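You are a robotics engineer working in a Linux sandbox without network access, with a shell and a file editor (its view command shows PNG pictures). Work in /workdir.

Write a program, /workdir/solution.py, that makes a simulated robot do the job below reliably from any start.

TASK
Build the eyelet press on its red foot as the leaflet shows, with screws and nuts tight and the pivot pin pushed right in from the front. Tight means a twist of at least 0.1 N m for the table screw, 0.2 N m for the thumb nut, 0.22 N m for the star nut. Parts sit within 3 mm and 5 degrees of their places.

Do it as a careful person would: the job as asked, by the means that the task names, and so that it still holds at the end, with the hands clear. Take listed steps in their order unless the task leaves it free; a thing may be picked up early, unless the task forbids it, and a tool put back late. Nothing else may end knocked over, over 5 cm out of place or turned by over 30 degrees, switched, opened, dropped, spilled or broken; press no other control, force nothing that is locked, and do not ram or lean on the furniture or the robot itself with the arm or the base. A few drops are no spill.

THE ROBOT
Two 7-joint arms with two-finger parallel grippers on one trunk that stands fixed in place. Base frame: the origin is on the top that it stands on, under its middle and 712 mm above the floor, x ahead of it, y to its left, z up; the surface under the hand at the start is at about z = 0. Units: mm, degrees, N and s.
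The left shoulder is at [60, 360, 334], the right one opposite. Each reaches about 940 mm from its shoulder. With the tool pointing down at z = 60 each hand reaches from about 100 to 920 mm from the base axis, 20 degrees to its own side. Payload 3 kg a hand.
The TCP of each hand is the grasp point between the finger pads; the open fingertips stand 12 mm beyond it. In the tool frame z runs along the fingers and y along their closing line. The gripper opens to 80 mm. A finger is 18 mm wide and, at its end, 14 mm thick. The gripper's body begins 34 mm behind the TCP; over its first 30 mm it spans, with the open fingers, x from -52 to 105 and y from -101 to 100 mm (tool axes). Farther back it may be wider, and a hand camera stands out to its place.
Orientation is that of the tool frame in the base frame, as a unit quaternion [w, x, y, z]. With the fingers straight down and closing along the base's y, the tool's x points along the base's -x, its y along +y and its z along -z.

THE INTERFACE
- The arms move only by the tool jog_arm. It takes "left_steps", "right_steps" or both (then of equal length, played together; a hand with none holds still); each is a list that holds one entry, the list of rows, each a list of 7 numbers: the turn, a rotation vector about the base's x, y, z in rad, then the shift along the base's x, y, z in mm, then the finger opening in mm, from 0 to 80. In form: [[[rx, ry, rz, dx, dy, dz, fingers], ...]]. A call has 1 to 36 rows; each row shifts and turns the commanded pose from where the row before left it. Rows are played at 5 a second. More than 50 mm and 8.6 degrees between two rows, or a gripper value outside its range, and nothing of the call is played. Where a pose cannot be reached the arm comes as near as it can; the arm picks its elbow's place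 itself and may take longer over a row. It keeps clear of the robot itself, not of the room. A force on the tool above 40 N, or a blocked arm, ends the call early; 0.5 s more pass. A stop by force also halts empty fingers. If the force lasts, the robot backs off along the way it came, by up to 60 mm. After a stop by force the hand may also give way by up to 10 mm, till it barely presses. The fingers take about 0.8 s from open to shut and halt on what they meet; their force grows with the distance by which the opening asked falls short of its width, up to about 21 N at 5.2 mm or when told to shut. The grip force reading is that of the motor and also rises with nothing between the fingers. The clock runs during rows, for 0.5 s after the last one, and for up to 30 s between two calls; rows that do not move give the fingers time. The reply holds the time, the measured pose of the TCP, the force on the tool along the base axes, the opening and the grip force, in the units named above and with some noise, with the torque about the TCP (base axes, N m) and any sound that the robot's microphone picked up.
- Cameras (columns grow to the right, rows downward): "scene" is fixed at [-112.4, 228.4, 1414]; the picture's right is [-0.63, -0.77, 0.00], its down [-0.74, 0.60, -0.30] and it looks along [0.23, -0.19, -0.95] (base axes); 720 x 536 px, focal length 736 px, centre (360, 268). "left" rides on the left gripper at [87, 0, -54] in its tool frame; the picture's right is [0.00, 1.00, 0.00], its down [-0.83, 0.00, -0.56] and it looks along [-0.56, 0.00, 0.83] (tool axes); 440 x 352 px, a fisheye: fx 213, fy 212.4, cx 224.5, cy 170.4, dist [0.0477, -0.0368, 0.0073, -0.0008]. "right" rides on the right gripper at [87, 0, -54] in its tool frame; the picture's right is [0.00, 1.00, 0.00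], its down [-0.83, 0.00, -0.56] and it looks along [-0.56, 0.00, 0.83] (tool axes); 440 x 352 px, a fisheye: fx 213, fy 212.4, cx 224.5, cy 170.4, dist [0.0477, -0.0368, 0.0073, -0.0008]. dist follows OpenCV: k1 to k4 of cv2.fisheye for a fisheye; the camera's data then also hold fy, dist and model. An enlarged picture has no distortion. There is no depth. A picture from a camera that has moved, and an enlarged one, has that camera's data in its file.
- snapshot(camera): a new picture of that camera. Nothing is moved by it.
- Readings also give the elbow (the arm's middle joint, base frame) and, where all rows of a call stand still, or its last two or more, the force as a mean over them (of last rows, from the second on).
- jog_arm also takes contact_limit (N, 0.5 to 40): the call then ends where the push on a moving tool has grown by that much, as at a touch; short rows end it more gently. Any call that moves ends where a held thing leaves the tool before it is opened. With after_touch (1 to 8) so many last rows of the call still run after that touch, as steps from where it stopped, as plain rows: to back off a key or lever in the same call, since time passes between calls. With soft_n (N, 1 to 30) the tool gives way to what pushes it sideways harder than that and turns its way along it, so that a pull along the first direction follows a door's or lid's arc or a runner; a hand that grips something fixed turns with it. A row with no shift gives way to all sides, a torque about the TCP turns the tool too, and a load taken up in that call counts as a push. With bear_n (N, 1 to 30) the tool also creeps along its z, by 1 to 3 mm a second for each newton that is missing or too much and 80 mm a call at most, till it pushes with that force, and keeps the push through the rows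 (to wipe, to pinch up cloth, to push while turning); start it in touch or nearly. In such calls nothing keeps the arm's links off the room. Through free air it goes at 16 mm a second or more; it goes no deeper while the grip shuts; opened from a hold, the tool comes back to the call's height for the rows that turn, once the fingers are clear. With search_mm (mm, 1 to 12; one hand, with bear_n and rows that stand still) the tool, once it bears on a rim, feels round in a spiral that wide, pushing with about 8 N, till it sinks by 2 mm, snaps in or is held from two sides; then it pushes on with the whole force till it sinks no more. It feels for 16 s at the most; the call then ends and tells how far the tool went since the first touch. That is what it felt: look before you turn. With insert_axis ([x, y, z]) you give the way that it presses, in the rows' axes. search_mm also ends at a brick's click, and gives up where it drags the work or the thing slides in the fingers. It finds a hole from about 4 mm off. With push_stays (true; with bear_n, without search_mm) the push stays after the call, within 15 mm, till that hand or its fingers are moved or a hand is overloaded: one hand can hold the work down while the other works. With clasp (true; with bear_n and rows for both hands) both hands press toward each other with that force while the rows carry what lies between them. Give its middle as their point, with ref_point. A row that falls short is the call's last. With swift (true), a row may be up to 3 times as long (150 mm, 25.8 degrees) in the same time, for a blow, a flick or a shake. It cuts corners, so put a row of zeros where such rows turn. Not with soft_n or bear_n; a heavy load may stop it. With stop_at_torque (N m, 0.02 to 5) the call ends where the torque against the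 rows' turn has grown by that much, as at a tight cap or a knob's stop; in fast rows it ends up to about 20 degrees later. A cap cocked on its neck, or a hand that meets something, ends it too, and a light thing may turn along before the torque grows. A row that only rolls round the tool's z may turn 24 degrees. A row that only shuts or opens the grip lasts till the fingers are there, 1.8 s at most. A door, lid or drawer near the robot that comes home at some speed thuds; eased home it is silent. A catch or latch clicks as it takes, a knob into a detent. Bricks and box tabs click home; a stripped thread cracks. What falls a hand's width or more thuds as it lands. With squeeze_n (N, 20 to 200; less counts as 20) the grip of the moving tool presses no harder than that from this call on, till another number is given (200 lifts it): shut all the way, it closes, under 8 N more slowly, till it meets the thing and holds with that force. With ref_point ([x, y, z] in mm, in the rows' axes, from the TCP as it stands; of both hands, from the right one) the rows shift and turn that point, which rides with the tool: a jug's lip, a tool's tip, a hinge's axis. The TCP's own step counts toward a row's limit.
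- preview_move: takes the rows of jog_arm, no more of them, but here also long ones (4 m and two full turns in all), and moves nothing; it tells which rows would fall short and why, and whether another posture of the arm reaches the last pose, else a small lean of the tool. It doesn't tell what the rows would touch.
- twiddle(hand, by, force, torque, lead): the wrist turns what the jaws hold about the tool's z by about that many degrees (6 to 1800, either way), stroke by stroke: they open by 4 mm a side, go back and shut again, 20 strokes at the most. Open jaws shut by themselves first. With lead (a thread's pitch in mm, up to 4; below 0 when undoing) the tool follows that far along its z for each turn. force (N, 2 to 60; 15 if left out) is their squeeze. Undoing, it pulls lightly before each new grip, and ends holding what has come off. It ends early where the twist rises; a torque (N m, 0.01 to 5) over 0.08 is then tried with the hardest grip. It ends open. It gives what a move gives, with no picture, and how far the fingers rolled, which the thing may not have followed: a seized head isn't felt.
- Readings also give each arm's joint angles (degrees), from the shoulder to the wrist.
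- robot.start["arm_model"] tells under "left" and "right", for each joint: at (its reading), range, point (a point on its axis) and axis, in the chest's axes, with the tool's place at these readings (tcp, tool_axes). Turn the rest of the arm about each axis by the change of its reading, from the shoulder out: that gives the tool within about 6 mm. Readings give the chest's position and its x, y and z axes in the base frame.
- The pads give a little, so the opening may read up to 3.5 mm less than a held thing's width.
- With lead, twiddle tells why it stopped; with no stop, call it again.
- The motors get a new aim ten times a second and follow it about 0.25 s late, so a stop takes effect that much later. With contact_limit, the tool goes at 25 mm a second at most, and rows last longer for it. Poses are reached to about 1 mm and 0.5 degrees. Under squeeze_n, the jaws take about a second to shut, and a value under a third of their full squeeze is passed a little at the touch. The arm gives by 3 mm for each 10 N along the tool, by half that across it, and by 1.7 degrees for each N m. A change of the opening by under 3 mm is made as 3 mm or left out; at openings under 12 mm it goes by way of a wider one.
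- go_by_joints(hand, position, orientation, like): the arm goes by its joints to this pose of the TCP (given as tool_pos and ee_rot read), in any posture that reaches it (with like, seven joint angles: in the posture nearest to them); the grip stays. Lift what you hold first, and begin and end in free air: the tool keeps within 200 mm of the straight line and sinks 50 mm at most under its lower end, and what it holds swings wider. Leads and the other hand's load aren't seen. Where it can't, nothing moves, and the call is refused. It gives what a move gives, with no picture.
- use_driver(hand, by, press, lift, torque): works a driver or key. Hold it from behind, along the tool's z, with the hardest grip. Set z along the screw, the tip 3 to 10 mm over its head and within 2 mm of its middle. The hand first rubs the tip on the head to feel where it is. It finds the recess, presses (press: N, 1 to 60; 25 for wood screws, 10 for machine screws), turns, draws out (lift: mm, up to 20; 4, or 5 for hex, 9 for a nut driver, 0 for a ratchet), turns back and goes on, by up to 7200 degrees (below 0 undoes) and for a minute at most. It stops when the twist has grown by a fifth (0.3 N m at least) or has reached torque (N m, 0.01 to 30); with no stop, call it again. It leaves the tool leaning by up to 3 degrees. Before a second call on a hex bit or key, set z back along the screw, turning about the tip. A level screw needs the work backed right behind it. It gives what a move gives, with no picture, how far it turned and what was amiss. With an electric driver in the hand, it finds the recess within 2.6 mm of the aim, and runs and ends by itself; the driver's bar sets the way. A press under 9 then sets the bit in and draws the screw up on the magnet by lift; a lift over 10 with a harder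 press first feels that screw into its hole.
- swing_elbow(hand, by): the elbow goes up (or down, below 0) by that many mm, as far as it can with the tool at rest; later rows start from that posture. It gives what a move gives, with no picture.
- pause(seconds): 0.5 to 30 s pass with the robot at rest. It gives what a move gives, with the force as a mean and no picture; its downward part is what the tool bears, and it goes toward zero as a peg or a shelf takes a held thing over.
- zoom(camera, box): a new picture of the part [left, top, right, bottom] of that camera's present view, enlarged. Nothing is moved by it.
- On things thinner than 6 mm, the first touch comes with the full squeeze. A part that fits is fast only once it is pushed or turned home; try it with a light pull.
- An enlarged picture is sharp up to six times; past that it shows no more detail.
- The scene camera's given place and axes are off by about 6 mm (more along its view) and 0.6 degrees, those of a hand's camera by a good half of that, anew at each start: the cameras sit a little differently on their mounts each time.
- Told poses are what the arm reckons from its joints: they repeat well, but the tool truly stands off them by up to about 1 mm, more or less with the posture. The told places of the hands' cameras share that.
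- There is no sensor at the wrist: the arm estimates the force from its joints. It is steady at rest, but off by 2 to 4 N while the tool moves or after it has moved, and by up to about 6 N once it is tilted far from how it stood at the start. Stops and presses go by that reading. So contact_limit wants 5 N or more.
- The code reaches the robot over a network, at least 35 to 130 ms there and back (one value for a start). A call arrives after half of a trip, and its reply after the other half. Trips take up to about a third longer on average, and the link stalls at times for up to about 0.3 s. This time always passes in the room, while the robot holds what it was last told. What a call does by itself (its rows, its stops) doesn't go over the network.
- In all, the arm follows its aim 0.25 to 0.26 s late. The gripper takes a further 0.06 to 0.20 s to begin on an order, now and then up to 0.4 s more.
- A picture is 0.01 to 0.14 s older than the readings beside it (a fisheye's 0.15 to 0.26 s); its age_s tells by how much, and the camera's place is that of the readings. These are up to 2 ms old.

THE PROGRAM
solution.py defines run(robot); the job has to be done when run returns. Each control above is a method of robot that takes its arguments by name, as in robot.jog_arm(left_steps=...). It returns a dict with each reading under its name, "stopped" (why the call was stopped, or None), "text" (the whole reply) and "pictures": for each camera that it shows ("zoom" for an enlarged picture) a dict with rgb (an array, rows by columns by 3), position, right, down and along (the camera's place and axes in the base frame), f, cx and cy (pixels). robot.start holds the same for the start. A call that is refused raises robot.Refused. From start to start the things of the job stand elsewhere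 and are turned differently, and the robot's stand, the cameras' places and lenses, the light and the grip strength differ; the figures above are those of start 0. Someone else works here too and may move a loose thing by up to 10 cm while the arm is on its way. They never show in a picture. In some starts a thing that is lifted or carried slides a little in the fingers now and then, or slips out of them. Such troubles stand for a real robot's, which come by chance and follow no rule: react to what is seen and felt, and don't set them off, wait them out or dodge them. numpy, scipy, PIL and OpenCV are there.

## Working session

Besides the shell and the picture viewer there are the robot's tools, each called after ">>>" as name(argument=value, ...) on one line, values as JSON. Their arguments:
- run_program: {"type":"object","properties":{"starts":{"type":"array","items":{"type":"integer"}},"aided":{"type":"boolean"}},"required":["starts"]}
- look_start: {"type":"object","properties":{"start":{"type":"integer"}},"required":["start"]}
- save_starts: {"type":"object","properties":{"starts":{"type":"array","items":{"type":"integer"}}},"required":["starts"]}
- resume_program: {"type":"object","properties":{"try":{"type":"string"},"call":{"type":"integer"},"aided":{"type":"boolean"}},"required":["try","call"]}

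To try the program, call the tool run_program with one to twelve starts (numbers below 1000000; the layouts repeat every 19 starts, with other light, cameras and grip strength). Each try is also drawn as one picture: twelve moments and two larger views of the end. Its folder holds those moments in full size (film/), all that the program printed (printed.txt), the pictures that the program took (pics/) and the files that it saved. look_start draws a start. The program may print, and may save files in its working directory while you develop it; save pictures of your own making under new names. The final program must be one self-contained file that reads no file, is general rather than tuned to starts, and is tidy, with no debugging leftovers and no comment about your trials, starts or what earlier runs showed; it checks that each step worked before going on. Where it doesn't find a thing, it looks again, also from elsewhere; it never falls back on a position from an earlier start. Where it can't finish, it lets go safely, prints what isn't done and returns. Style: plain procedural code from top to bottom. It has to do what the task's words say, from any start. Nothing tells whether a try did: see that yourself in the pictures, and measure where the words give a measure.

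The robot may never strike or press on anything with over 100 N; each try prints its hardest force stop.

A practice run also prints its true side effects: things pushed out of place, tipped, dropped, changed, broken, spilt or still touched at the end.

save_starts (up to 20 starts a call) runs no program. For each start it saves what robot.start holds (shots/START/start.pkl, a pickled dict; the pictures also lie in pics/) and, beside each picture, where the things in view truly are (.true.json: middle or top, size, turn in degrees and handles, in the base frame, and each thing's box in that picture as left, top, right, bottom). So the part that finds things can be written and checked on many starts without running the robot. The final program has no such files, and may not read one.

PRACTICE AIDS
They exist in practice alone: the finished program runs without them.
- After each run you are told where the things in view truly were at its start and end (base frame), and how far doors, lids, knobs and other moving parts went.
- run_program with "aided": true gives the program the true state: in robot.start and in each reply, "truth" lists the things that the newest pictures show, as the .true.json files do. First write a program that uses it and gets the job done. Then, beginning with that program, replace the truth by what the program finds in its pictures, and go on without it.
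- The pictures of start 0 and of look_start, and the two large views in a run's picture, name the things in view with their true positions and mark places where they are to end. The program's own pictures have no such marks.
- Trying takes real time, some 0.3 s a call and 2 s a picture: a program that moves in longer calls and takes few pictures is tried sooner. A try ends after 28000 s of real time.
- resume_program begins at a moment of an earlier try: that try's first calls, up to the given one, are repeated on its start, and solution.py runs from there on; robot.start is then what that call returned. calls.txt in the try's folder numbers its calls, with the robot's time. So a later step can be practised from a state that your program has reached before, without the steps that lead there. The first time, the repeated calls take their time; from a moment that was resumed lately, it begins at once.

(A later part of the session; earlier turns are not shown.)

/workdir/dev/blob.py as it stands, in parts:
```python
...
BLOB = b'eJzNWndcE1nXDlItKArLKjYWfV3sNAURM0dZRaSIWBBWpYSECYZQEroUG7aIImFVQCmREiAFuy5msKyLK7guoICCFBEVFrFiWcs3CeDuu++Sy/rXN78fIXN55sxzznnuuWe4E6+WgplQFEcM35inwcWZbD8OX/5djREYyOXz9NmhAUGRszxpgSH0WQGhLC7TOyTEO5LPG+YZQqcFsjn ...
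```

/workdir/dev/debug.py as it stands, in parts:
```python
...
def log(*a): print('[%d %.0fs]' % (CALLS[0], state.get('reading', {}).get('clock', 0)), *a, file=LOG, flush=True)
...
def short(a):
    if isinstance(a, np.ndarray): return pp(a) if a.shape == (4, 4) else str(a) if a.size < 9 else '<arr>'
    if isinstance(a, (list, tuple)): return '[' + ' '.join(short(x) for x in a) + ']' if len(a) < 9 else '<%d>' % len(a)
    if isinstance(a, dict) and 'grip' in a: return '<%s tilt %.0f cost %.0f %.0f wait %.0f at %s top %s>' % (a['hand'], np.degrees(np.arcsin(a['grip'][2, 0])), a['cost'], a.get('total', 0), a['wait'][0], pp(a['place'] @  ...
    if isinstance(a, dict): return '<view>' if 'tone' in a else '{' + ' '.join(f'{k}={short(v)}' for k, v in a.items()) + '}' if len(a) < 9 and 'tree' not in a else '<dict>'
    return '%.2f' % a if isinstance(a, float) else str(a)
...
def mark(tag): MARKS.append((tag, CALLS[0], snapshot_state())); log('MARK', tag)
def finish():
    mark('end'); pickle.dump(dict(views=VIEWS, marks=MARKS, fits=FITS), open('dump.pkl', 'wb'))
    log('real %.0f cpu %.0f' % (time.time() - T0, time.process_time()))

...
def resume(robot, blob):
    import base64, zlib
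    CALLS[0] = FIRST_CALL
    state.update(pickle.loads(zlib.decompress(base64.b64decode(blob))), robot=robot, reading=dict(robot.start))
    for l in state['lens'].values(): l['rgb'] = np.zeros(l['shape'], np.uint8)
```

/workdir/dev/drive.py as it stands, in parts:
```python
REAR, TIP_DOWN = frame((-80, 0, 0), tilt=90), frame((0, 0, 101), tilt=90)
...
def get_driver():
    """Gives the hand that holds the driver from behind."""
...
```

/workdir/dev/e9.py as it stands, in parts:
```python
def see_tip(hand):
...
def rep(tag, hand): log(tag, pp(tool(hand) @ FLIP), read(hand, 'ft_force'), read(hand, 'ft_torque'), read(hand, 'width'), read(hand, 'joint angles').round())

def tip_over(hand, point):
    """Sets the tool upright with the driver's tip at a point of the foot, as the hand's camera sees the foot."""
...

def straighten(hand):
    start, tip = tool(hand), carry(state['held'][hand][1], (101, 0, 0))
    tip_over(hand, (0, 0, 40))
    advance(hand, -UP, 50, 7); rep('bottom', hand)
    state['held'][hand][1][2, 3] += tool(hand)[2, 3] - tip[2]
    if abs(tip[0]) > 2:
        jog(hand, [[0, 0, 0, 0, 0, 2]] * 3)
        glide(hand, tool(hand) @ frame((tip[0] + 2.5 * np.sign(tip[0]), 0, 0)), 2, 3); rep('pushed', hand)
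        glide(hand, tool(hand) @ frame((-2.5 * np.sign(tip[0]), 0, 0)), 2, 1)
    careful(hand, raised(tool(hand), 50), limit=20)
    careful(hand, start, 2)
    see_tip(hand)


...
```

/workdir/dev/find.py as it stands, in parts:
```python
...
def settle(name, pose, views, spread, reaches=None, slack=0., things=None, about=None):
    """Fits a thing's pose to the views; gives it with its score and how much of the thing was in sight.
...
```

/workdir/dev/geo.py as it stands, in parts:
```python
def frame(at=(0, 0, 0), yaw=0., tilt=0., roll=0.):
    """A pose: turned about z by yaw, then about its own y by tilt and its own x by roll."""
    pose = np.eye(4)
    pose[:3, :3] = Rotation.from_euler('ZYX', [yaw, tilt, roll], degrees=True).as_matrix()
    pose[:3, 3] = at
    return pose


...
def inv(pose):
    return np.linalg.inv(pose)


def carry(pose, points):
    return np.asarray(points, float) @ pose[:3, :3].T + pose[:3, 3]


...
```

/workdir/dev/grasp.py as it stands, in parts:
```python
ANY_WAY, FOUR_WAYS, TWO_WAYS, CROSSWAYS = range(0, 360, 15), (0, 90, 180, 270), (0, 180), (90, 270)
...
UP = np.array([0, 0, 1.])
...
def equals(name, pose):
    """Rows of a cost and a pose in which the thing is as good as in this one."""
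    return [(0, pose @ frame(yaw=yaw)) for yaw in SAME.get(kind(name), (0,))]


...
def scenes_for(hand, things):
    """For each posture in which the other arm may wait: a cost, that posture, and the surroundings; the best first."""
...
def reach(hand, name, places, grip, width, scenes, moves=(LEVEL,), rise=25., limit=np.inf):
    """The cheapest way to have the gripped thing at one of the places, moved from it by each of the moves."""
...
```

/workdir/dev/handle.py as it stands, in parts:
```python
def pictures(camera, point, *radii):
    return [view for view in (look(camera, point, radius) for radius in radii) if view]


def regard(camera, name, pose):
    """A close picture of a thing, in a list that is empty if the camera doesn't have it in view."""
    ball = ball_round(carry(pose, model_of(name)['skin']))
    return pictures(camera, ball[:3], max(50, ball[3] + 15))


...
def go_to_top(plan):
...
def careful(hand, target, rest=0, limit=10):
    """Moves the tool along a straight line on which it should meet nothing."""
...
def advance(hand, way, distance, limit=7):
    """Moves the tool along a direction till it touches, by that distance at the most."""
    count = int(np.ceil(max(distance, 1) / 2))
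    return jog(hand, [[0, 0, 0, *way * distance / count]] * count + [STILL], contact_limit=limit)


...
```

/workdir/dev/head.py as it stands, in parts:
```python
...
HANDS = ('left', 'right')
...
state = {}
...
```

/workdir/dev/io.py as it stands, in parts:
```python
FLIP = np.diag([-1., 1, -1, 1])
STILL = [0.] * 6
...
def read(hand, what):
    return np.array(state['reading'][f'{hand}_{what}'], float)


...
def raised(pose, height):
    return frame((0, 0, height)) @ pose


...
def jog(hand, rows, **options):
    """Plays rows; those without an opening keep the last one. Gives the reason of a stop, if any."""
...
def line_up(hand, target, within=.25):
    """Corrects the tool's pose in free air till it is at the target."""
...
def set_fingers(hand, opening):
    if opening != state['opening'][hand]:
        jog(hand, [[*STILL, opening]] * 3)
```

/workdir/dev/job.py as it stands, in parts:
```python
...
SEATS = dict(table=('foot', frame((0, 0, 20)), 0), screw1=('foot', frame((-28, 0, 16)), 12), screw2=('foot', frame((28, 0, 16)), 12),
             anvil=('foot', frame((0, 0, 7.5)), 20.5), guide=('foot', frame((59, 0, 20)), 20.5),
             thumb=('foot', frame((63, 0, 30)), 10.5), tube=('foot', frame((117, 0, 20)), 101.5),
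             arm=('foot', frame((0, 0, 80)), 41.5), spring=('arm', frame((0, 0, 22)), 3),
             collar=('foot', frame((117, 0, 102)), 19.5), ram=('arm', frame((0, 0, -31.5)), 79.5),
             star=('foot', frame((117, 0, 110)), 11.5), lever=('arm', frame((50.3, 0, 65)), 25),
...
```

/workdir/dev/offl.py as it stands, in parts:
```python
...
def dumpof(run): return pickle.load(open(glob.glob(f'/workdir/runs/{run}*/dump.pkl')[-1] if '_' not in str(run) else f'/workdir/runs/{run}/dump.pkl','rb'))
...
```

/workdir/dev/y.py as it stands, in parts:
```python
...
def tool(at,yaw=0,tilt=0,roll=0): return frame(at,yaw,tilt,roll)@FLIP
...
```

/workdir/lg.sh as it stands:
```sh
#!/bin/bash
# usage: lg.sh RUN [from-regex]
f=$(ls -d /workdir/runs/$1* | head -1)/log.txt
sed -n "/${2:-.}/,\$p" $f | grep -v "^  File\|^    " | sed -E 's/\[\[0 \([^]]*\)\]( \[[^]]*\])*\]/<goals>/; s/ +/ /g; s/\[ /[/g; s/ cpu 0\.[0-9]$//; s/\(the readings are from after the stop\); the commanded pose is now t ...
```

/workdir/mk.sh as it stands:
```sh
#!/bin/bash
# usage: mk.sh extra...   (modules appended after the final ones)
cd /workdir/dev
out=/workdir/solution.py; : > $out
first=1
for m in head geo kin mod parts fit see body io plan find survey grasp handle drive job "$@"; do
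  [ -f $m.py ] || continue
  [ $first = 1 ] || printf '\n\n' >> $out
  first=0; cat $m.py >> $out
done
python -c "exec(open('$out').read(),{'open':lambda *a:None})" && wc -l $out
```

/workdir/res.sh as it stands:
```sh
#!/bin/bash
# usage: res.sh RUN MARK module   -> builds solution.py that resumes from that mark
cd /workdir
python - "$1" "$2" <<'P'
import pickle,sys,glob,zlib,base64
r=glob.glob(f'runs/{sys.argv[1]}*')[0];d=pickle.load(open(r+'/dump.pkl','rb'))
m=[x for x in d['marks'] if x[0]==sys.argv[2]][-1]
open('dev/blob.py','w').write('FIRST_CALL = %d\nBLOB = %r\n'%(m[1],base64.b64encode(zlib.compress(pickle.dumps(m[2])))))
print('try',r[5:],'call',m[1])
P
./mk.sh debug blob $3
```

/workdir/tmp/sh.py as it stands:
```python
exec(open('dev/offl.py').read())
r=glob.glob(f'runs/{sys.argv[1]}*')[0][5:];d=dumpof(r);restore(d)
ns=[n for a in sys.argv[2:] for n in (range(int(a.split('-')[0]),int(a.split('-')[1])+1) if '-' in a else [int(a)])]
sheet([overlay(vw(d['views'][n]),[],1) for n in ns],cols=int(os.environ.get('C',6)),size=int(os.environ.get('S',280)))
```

```bash
cd /workdir && W=200 ./lg.sh 029 | grep "TIPS\|fit foot" | cut -c1-60 | head -12; python - <<'E'
exec(open('dev/offl.py').read())
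d=dumpof('029_start4')
print([(v['n'],v['call'],int(v['f'])) for v in d['views'][:45]])
E
```

```text
[296 422s] TIPS 4 -30.8:0.23 -27.7:0.32 -22.9:0.39 -21.6:0.4
[299 424s] fit foot [5, 6] d [-0.43 0.1 -0. ] [-0. 0. 0.07] 
[316 452s] TIPS 11 -30.0:0.34 -27.1:0.47 -23.9:0.48 -22.7:0.
[320 459s] fit foot [12, 13] d [-0.41 0.28 0.01] [0. -0. 0.0
[341 510s] TIPS 20 -31.0:0.43 -28.1:0.54 -25.2:0.54 -21.7:0.
[344 512s] fit foot [21, 22] d [-0.27 0.33 0. ] [0. 0. 0.04]
[367 549s] TIPS 27 -31.3:0.32 -26.4:0.40 -25.2:0.48 -21.6:0.
[371 555s] fit foot [28, 29] d [-0.5 0.37 0.01] [0. -0. 0.06
[396 614s] TIPS 36 -30.9:0.52 -28.0:0.46 -24.1:0.44 -22.2:0.
[399 616s] fit foot [37, 38] d [-0.42 0.17 -0. ] [-0. 0. 0.0
[418 646s] TIPS 43 -36.0:0.40 -33.0:0.42 -28.4:0.51 -25.5:0.
[422 653s] fit foot [44, 45] d [-0.39 0.3 0. ] [0. -0. 0.08]
[(0, 288, 914), (1, 290, 914), (2, 292, 914), (3, 294, 914), (4, 296, 914), (5, 298, 385), (6, 299, 1313), (7, 308, 914), (8, 310, 914), (9, 312, 914), (10, 314, 914), (11, 316, 914), (12, 319, 258), (13, 320, 1063), (14, 325, 1641), (15, 327, 1641), (16, 333, 914), (17, 335, 914), (18, 337, 914), (19, 339, 914), (20, 341, 914), (21, 343, 386), (22, 344, 1316), (23, 359, 914), (24, 361, 914), (25, 363, 914), (26, 365, 914), (27, 367, 914), (28, 370, 259), (29, 371, 1067), (30, 379, 1641), (31, 381, 1641), (32, 388, 914), (33, 390, 914), (34, 392, 914), (35, 394, 914), (36, 396, 914), (37, 398, 381), (38, 399, 1304), (39, 410, 914), (40, 412, 914), (41, 414, 914), (42, 416, 914), (43, 418, 914), (44, 421, 258)]
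```

```bash
cd /workdir && C=4 S=420 python tmp/sh.py 029 11 14 15 20 27 30 31 36
```

```text
(no output)
```

View /workdir/tmp/a.png

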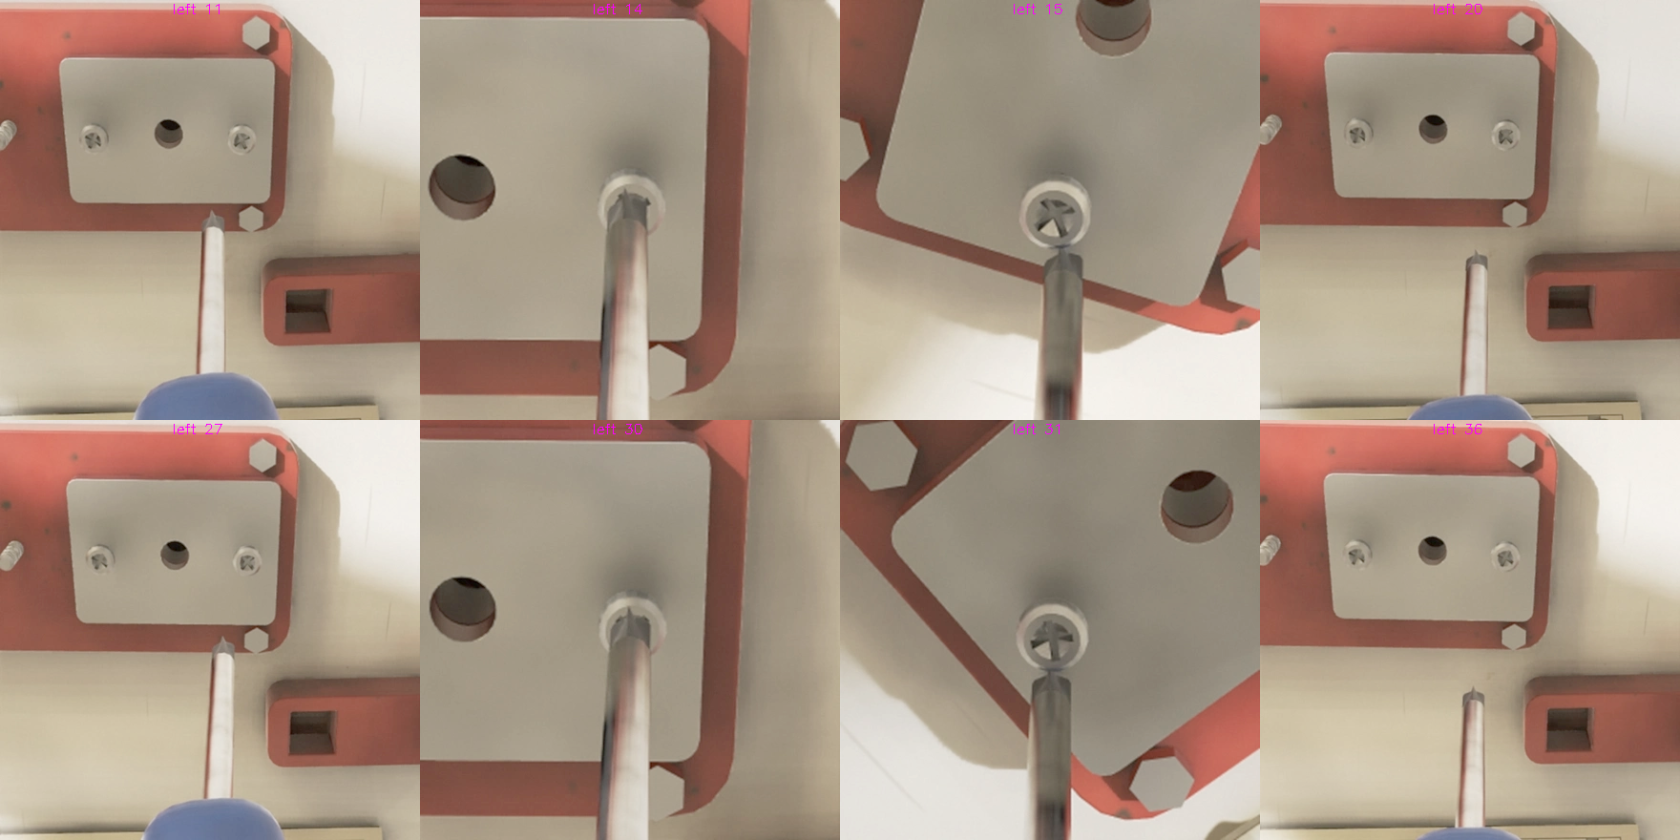

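```bash
cd /workdir && python - <<'E'
s=open('dev/e9.py').read()
a=s.index('def straighten(hand)')
s=s[:a]+'''
def run_down(name, stroke):
    seat = state['things'][name]
    grip = frame((0, 0, 25)) @ FLIP
    others = {n: p for n, p in state['things'].items() if n != name}
    moves = [frame(yaw=-share * stroke) for share in np.linspace(0, 1, 7)]
    plans = [reach(hand, name, equals(name, seat), grip, 11, scenes_for(hand, others), moves) for hand in HANDS]
    log(short(plans))
    plan = min(filter(None, plans), key=lambda plan: plan['cost'])
    hand = plan['hand']
    set_fingers(hand, 19)
    go_to_top(plan)
    careful(hand, plan['bend'], 2)
    foot = state['things']['foot']
    seen = settle('foot', foot, regard(hand, 'foot', foot) + pictures(hand, seat[:3, 3], 50), (1, .1, .01, .3))[0]
    target = seen @ inv(foot) @ plan['place'] @ grip
    line_up(hand, raised(target, 15))
    advance(hand, -UP, 19, 6); rep('touch', hand)
    target = raised(target, tool(hand)[2, 3] + .8 - target[2, 3])
    count = int(np.ceil(stroke / 24))
    for k in range(int(8 * 360 / stroke)):
        if k % 3 == 0: line_up(hand, target, .4)
        rep('start', hand)
        s = jog(hand, [[*STILL, 0]] + [[0, 0, -np.radians(stroke) / count, 0, 0, 0]] * count + [STILL] * 2)
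        t, w = read(hand, 'ft_torque')[2], read(hand, 'width')
        jog(hand, [[*STILL, 19]] + [STILL] * 2); log('twist %.2f' % (t - read(hand, 'ft_torque')[2]), w, s); rep('end', hand)
        jog(hand, [[0, 0, np.radians(stroke) / count, 0, 0, 0]] * count + [STILL])
        pose, score, _ = settle(name, state['things'][name], pictures(hand, seat[:3, 3] + [0, 0, 18], 25), (.3, 2, .01, 1))
        state['things'][name] = pose; log('HEIGHT', k, '%.1f %.2f' % (pose[2, 3], score))
    careful(hand, plan['bend']); careful(hand, plan['top'], 2)
    state['things'][name] = raised(seat, -6)


def drive(name):
    hand = get_driver()
    head = carry(state['things'][name], (0, 0, 22))
    straight = frame((0, 0, state['held'][hand][1][2, 3]), tilt=-90)
    goals = [(0, frame(head + 6 * UP, yaw) @ TIP_DOWN) for yaw in ANY_WAY]
    plan = reach(hand, 'driver', goals, inv(straight), 33, scenes_for(hand, state['things']), [frame(roll=r) for r in (0, 45, 90, 135, 180)], 15)
    go_to_top(plan)
    see_tip(hand)
    careful(hand, plan['bend'], 2)
    tip_over(hand, (np.sign(SEATS[name][1][0, 3]) * 15, 12, 38))
    advance(hand, -UP, 20, 6); rep('table', hand)
    state['held'][hand][1][2, 3] += carry(tool(hand) @ state['held'][hand][1], (101, 0, 0))[2] - 28
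    careful(hand, plan['top'], 2)
    see_tip(hand)
    careful(hand, plan['bend'], 2)
    tip_over(hand, carry(inv(state['things']['foot']), head + 3 * UP))
    def tipz(): return carry(tool(hand) @ state['held'][hand][1], (101, 0, 0))
    pictures(hand, head, 20); rep('over', hand)
    advance(hand, -UP, 10, 6); log('touch', tipz())
    ref = tipz() - tool(hand)[:3, 3]
    for k in range(9):
        s = jog(hand, [[0, 0, -np.radians(4), 0, 0, 0]] * 5 + [STILL] * 3, bear_n=10, ref_point=(tipz() - tool(hand)[:3, 3]).tolist())
        rep('turn %s %s' % (tipz(), s), hand); pictures(hand, head, 20)
    careful(hand, raised(tool(hand), 80), 2, 20); rep('up', hand)
    pictures(hand, head, 20)
    see_tip(hand)

def run(robot):
    try:
        resume(robot, BLOB)
        run_down('screw1', 240); run_down('screw2', 120); mark('run down')
        drive('screw1'); mark('drive screw1')
        drive('screw2'); mark('drive screw2')
    except Exception: log(traceback.format_exc()); print('FAILED', traceback.format_exc()[-100:])
    finish()
'''
open('dev/e9.py','w').write(s)
E
./res.sh 027_start4 'mount screw2' e9
```

```text
try 027_start4 call 240
1810 /workdir/solution.py
```

>>> resume_program(try="027_start4", call=240)

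```text
start 4: the program ran to its end; ended at 895 s after 342 calls; force stops 0; side effects: ep driver is still touched; picture: runs/030_start4/film.png
truly, at the start (base frame, mm): press table middle [275.0, 195.0, 4.0], turned -60.0 degrees; eyelet anvil middle [207.0, -313.0, 17.0], turned 180.0 degrees; edge guide middle [178.0, 241.0, 9.0], turned 79.0 degrees; spacer tube middle [84.0, 202.0, 30.0], turned -122.0 degrees; press arm middle [410.0, 182.0, 39.0], turned -88.0 degrees; clamp collar middle [233.0, 330.0, 4.0], turned 92.0 degrees; return spring middle [265.0, 425.0, 13.0], turned -92.0 degrees; press ram middle [388.0, -269.0, 52.0], turned -89.0 degrees; press lever middle [403.0, -412.0, 11.0], turned 173.0 degrees; pivot pin middle [292.0, -268.0, 20.0], turned -89.0 degrees; table screw middle [387.0, -124.0, 19.0], turned -89.0 degrees; table screw middle [387.0, -167.0, 19.0], turned -89.0 degrees; thumb nut middle [166.0, -115.0, 8.0], turned -59.0 degrees; star nut middle [160.0, -180.0, 8.0], turned -79.0 degrees; desk fan vanes middle [414.0, 443.0, 265.0], turned to 0.0 degrees (shut 0.0, open 180.0); leaflet middle [573.0, -43.0, 133.0], turned -88.0 degrees
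truly, at the end (base frame, mm): press table middle [334.0, 65.0, 24.0], turned -88.0 degrees; eyelet anvil middle [207.0, -313.0, 17.0], turned 180.0 degrees; edge guide middle [178.0, 241.0, 9.0], turned 79.0 degrees; spacer tube middle [84.0, 202.0, 30.0], turned -122.0 degrees; press arm middle [410.0, 182.0, 39.0], turned -88.0 degrees; clamp collar middle [233.0, 330.0, 4.0], turned 92.0 degrees; return spring middle [265.0, 425.0, 13.0], turned -92.0 degrees; press ram middle [388.0, -269.0, 52.0], turned -89.0 degrees; press lever middle [403.0, -412.0, 11.0], turned 173.0 degrees; pivot pin middle [292.0, -268.0, 20.0], turned -89.0 degrees; table screw middle [334.0, 93.0, 21.0], turned 138.0 degrees; table screw middle [334.0, 37.0, 21.0], turned -134.0 degrees; thumb nut middle [166.0, -115.0, 8.0], turned -59.0 degrees; star nut middle [160.0, -180.0, 8.0], turned -79.0 degrees; cross screwdriver middle [332.0, 91.0, 132.0], turned -145.0 degrees; leaflet middle [573.0, -43.0, 133.0], turned -88.0 degrees
truly, parts that move: desk fan vanes turns from 0 (shut) to 180 (open) degrees: 0 at the start, 0 to 0 on the way, 0 at the end; desk fan speed dial turns from 0 (shut) to 120 (open) degrees: 0 at the start, 0 to 0 on the way, 0 at the end
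FAILED y as much as was asked; the commanded pose now lies on the row's line, as far along as the tool got
```

```bash
cd /workdir && W=150 ./lg.sh 030 | grep -v "TIPS\|fit \|start (\|end (" | cut -d' ' -f2- | sed -n '1,/MARK run/p' | paste -sd' ' | sed 's/ None//g; s/HEIGHT/H/g' | fold -w 200; W=150 ./lg.sh 030 'MARK run' | grep -v "TIPS\|fit " | cut -d' ' -f2-
```

```text
311s] [<left tilt 0 cost 5 0 wait -45 at (334.5 93.1 41.0 | 59.7 0 0) top [335. 93. 166.]> <right tilt 0 cost 2 0 wait -45 at (334.5 93.1 41.0 |  344s] > jog_arm stopped in row 11 (right hand): the fo
rce on the tool changed by as much as was asked; the commanded pose now lies on the row's l 344s] touch (334.4 92.5 40.3 | -120.3 0.2 -0.3) [-1.7 -0.6 -0.1] [-0.04 -0.07 -0.06] 18.9 [39. 30. 18. 129. 
-21. 23. -166.] 357s] twist -0.19 9.2 360s] H 0 16.0 0.21 367s] twist -0.04 10.0 370s] H 1 14.8 0.35 376s] twist 0.07 9.6 379s] H 2 14.6 0.01 393s] twist 0.06 9.6 395s] H 3 13.7 0.00 401s] twist -0.01
 9.6 403s] H 4 12.9 0.04 410s] twist 0.05 9.6 413s] H 5 12.7 0.33 426s] twist -0.04 9.6 429s] H 6 12.0 0.00 436s] twist 0.09 9.6 438s] H 7 10.9 0.16 444s] twist -0.03 9.2 446s] H 8 10.6 0.33 453s] twi
st 0.01 9.2 456s] H 9 10.6 0.20 460s] twist -0.09 9.2 463s] H 10 10.5 0.31 468s] twist -0.03 8.9 471s] H 11 10.7 0.31 478s] [<left tilt 0 cost 5 0 wait -45 at (334.2 37.1 41.0 | -30.3 0 0) top [334. 3
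7. 166.]>] 523s] > jog_arm stopped in row 11 (left hand): the force on the tool changed by as much as was asked; the commanded pose now lies on the row's li 523s] touch (333.5 36.9 40.1 | -30.4 0 0.0)
 [-2.1 -1.3 0.8] [0.13 -0.19 -0.03] 18.9 [60. 19. -8. 150. 12. 12. 10.] 528s] twist 0.01 9.6 530s] H 0 15.7 0.43 534s] twist -0.20 9.6 536s] H 1 15.6 0.44 540s] twist -0.04 9.6 542s] H 2 15.1 0.43 554
s] twist -0.03 10.0 555s] H 3 15.0 0.11 560s] twist -0.02 9.6 562s] H 4 14.5 0.45 566s] twist 0.02 9.6 568s] H 5 13.8 0.48 573s] twist 0.01 10.0 575s] H 6 13.7 0.41 580s] twist -0.01 9.6 582s] H 7 13.
2 0.43 586s] twist -0.07 9.6 588s] H 8 13.4 0.14 599s] twist 0.22 9.6 601s] H 9 12.9 0.41 605s] twist -0.11 9.6 607s] H 10 12.7 0.38 611s] twist -0.01 9.6 613s] H 11 12.1 0.42 624s] twist 0.04 9.6 626
s] H 12 12.0 0.48 630s] twist 0.01 9.6 632s] H 13 11.7 0.46 636s] twist -0.20 9.6 638s] H 14 11.5 0.44 650s] twist -0.37 9.2 652s] H 15 10.9 0.43 656s] twist 0.06 8.9 658s] H 16 10.3 0.48 662s] twist 
-0.03 9.2 664s] H 17 10.1 0.29 670s] twist -0.13 8.9 672s] H 18 9.9 0.38 676s] twist -0.09 9.2 678s] H 19 10.2 0.44 682s] twist -0.22 9.2 684s] H 20 9.8 0.35 695s] twist -0.17 9.2 697s] H 21 10.2 0.48
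 701s] twist 0.03 9.2 703s] H 22 9.6 0.45 707s] twist -0.02 9.2 709s] H 23 10.1 0.48 716s] MARK run down
716s] MARK run down
778s] MARK held driver
808s] widths 26.3 32.6 [1.8 -2.7 0.6] [-2.4 2.8 -2.2]
819s] MARK passed driver
829s] TIP [0.05 1.48 181.51] 0.667038853520654
847s] > jog_arm stopped in row 7 (left hand): the force on the tool changed by as much as was asked; the commanded pose now lies on the row's lin
847s] table (346.3 78.6 210.9 | -0.5 0 -0.2) [-3.3 -0.4 0.3] [0.09 -0.19 0.05] 32.6 [43. -14. 2. 154. 1. 40. 43.]
859s] TIP [-0.36 0.68 182.9 ] 0.6491814890999784
871s] over (333.8 92.8 218.4 | 0.1 -0.1 0.1) [-2.7 1. -1.5] [0.02 -0.11 0.06] 32.6 [41. -18. 4. 157. 2. 41. 43.]
873s] > jog_arm stopped in row 4 (left hand): the force on the tool changed by as much as was asked; the commanded pose now lies on the row's lin
873s] touch [334.42 93.95 31.9 ]
875s] turn [335.53 91.33 32.2 ] None (334.3 91.3 215.1 | -19.8 -0.2 -0.1) [-2. 1.1 9.5] [0.13 -0.05 0.09] 32.6 [43. -18. 1. 157. 0. 40. 24.]
877s] turn [335. 90.26 32.21] None (334.1 91.6 215.1 | -39.9 -0.4 -0.4) [-3.6 -2.6 11.3] [0.1 0.01 0.3 ] 32.6 [46. -18. -2. 157. -0. 40. 5.]
880s] turn [334.75 90.88 32.01] None (334.4 92.3 214.9 | -59.8 -0.3 -0.3) [-3.4 -0.5 9.1] [-0.06 -0.1 0.07] 32.6 [48. -18. -5. 157. -2. 40. -14.]
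882s] turn [335.79 91.39 28.71] None (334.5 92.1 211.6 | -80.0 -0.2 0.1) [-3. 0.3 10.6] [0.06 0.04 0.01] 32.6 [51. -17. -7. 157. -3. 40. -33.]
884s] turn [335.79 92.04 28.81] None (334.8 94.1 211.7 | -99.7 -0.5 0.2) [-2.6 0.5 10.4] [0.03 0.26 0.13] 32.6 [53. -18. -10. 158. -4. 40. -52.]
887s] turn [335.92 91.98 28.71] None (336.4 94.0 211.6 | -119.2 -0.5 0) [-4.6 -0.4 10.6] [0.14 0.02 0.5 ] 32.6 [56. -18. -13. 157. -5. 40. -72.]
889s] turn [336.95 92.47 28.71] None (337.8 93.6 211.6 | -138.7 -0.3 -0.1) [-4.3 0.8 10.1] [0.28 0.06 0.85] 32.6 [58. -17. -16. 157. -7. 40. -90.
891s] turn [337.51 91.46 27.51] None (337.4 93.3 210.4 | -158.8 -0.1 0.3) [-3. 0.9 10.2] [-0.13 -0.15 0.37] 33.3 [61. -18. -18. 157. -8. 40. -109
894s] turn [337.73 91.07 26.01] None (338.8 92.5 208.9 | -178.7 -0.2 0.2) [-2.9 1.8 10.4] [-0.08 -0.03 0.71] 32.9 [64. -17. -21. 157. -9. 40. -12
895s] > jog_arm stopped in row 5 (left hand): the force on the tool changed by as much as was asked; the commanded pose now lies on the row's lin
895s] Traceback (most recent call last):
the left hand was stopped: stopped in row 5 (left hand): the force on the tool changed by as much as was asked; the commanded pose

895s] MARK end
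895s] real 812 cpu 48
```

```bash
cd /workdir && W=150 ./lg.sh 030 | grep "start (\|end (\|twist" | cut -d' ' -f3- | cut -c1-72 | paste - - - | sed 's/ None//' | awk 'NR<8 || (NR>12 && NR<22)' | cut -c1-190; C=6 S=280 python tmp/sh.py 030 2 3 4 5 10 13 16 17 30 35 39 40
```

```text
start (333.8 92.6 41.0 | -120.3 0.3 0.2) [-0.9 0. -0.7] [0.07 -0.05 -0.2	twist -0.19 9.2	end (333.9 92.8 41.0 | -0.3 0 0.0) [-1. -0.2 0.6] [0.08 -0.18 -0.14] 19.
start (333.5 92.7 40.9 | -120.3 0.4 0.2) [-1.7 0.1 0.9] [0.21 -0.19 -0.3	twist -0.04 10.0	end (333.9 92.6 41.3 | -0.5 0.3 0.2) [-0.2 1. 0. ] [0.02 0.03 -0.06] 18.
start (333.5 93.0 41.8 | -120.4 0.1 0.1) [-1.5 -1.3 1.5] [0.34 -0.05 -0.	twist 0.07 9.6	end (333.8 93.1 41.1 | -0.5 0.2 0) [-0.1 0.1 -0.3] [0.01 -0.02 -0.08] 18
start (334.2 92.5 41.0 | -120.0 0.3 -0.1) [-0.2 0.1 0.6] [0.14 0.06 -0.2	twist 0.06 9.6	end (334.0 92.7 41.2 | -0.3 0.3 0) [0.8 0.8 -1.4] [0.02 0.11 -0.32] 18.9
start (334.2 93.0 41.7 | -119.9 0.3 -0.2) [0.7 0. 0.2] [0.12 0.27 -0.17]	twist -0.01 9.6	end (333.4 92.8 41.0 | 0 0.0 0) [0.5 0.3 1.9] [0.13 -0.14 -0.2 ] 18.9 [9
start (334.1 92.7 41.2 | -119.9 0.1 -0.4) [-1.6 -0.6 0.9] [0.06 -0.07 -0	twist 0.05 9.6	end (333.7 92.8 41.3 | 0 0.3 -0.1) [0.3 -1.2 0.1] [0.17 -0.02 -0.2 ] 19.
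start (333.6 93.1 41.3 | -120.3 0.4 0.2) [0. -1.2 1. ] [0.23 0.15 -0.25]	twist -0.04 9.6	end (333.7 92.7 41.5 | 0 0.5 -0.1) [-1.1 0.6 -1. ] [0.16 -0.04 -0.21] 19
start (334.6 37.0 41.1 | -30.4 0 0.0) [-2.6 -0.6 -1.4] [-0.07 -0.06 -0.0	twist 0.01 9.6	end (332.9 36.7 41.0 | -150.6 -0.3 -0.1) [-2.2 1.2 0.6] [0.01 -0.21 -0.0
start (334.5 37.6 41.4 | -30.4 0.1 -0.3) [-1.3 1. -2.7] [0.01 -0.1 -0.01	twist -0.20 9.6	end (334.4 37.6 40.6 | -150.7 0.1 0.1) [-2.1 -0.3 -1.2] [0. -0.26 0.07] 
start (334.8 37.1 41.1 | -30.5 0.2 -0.2) [-0.2 -0.6 -1.9] [0.26 0.17 -0.	twist -0.04 9.6	end (332.9 36.7 40.9 | -150.5 -0.2 -0.3) [-2.8 0.6 0. ] [-0.06 -0.06 0.1
start (334.7 37.7 40.7 | -30.9 0.1 -0.1) [-2.8 1.8 -0.1] [-0.18 -0.13 0.	twist -0.03 10.0	end (334.2 37.6 40.5 | -150.6 0.3 -0.1) [-2.3 -1.5 -1.8] [0.07 -0.14 -0.
start (335.0 37.2 41.3 | -30.6 0.1 -0.3) [-1.4 -0.3 -1.5] [0.16 0.13 -0.	twist -0.02 9.6	end (332.7 36.5 40.8 | -150.7 0.1 -0.1) [-0.8 -1.1 -0.6] [0.28 0.07 0.14
start (334.5 37.8 40.8 | -30.4 0.4 0) [-2.9 0.4 -1.2] [0.08 -0.24 -0.09]	twist 0.02 9.6	end (333.0 36.6 40.6 | -150.5 0.1 -0.1) [-2.5 -0.4 -2.8] [0.2 -0.09 0.08
start (334.7 37.4 40.7 | -30.3 0.1 0) [-1.7 -0.6 -0.4] [-0.01 0. -0.18] 	twist 0.01 10.0	end (333.3 36.8 40.4 | -150.9 -0.2 -0.1) [-2.5 0. -1.9] [0.08 0.02 -0.17
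start (335.0 36.6 41.0 | -30.7 -0.1 0) [-1.5 -0.8 -2. ] [0.18 0.1 -0.06]	twist -0.01 9.6	end (332.6 36.6 40.6 | -151.0 0 -0.1) [0.1 0.4 -2. ] [0.1 0.22 -0.1 ] 18
start (334.9 36.7 40.4 | -30.4 0.1 0) [-1.4 0.5 1. ] [-0.22 -0.13 -0.05]	twist -0.07 9.6	end (332.4 36.5 40.2 | -150.9 -0.1 0) [-1.9 0. -0.9] [0.04 -0.09 0.04] 1
```

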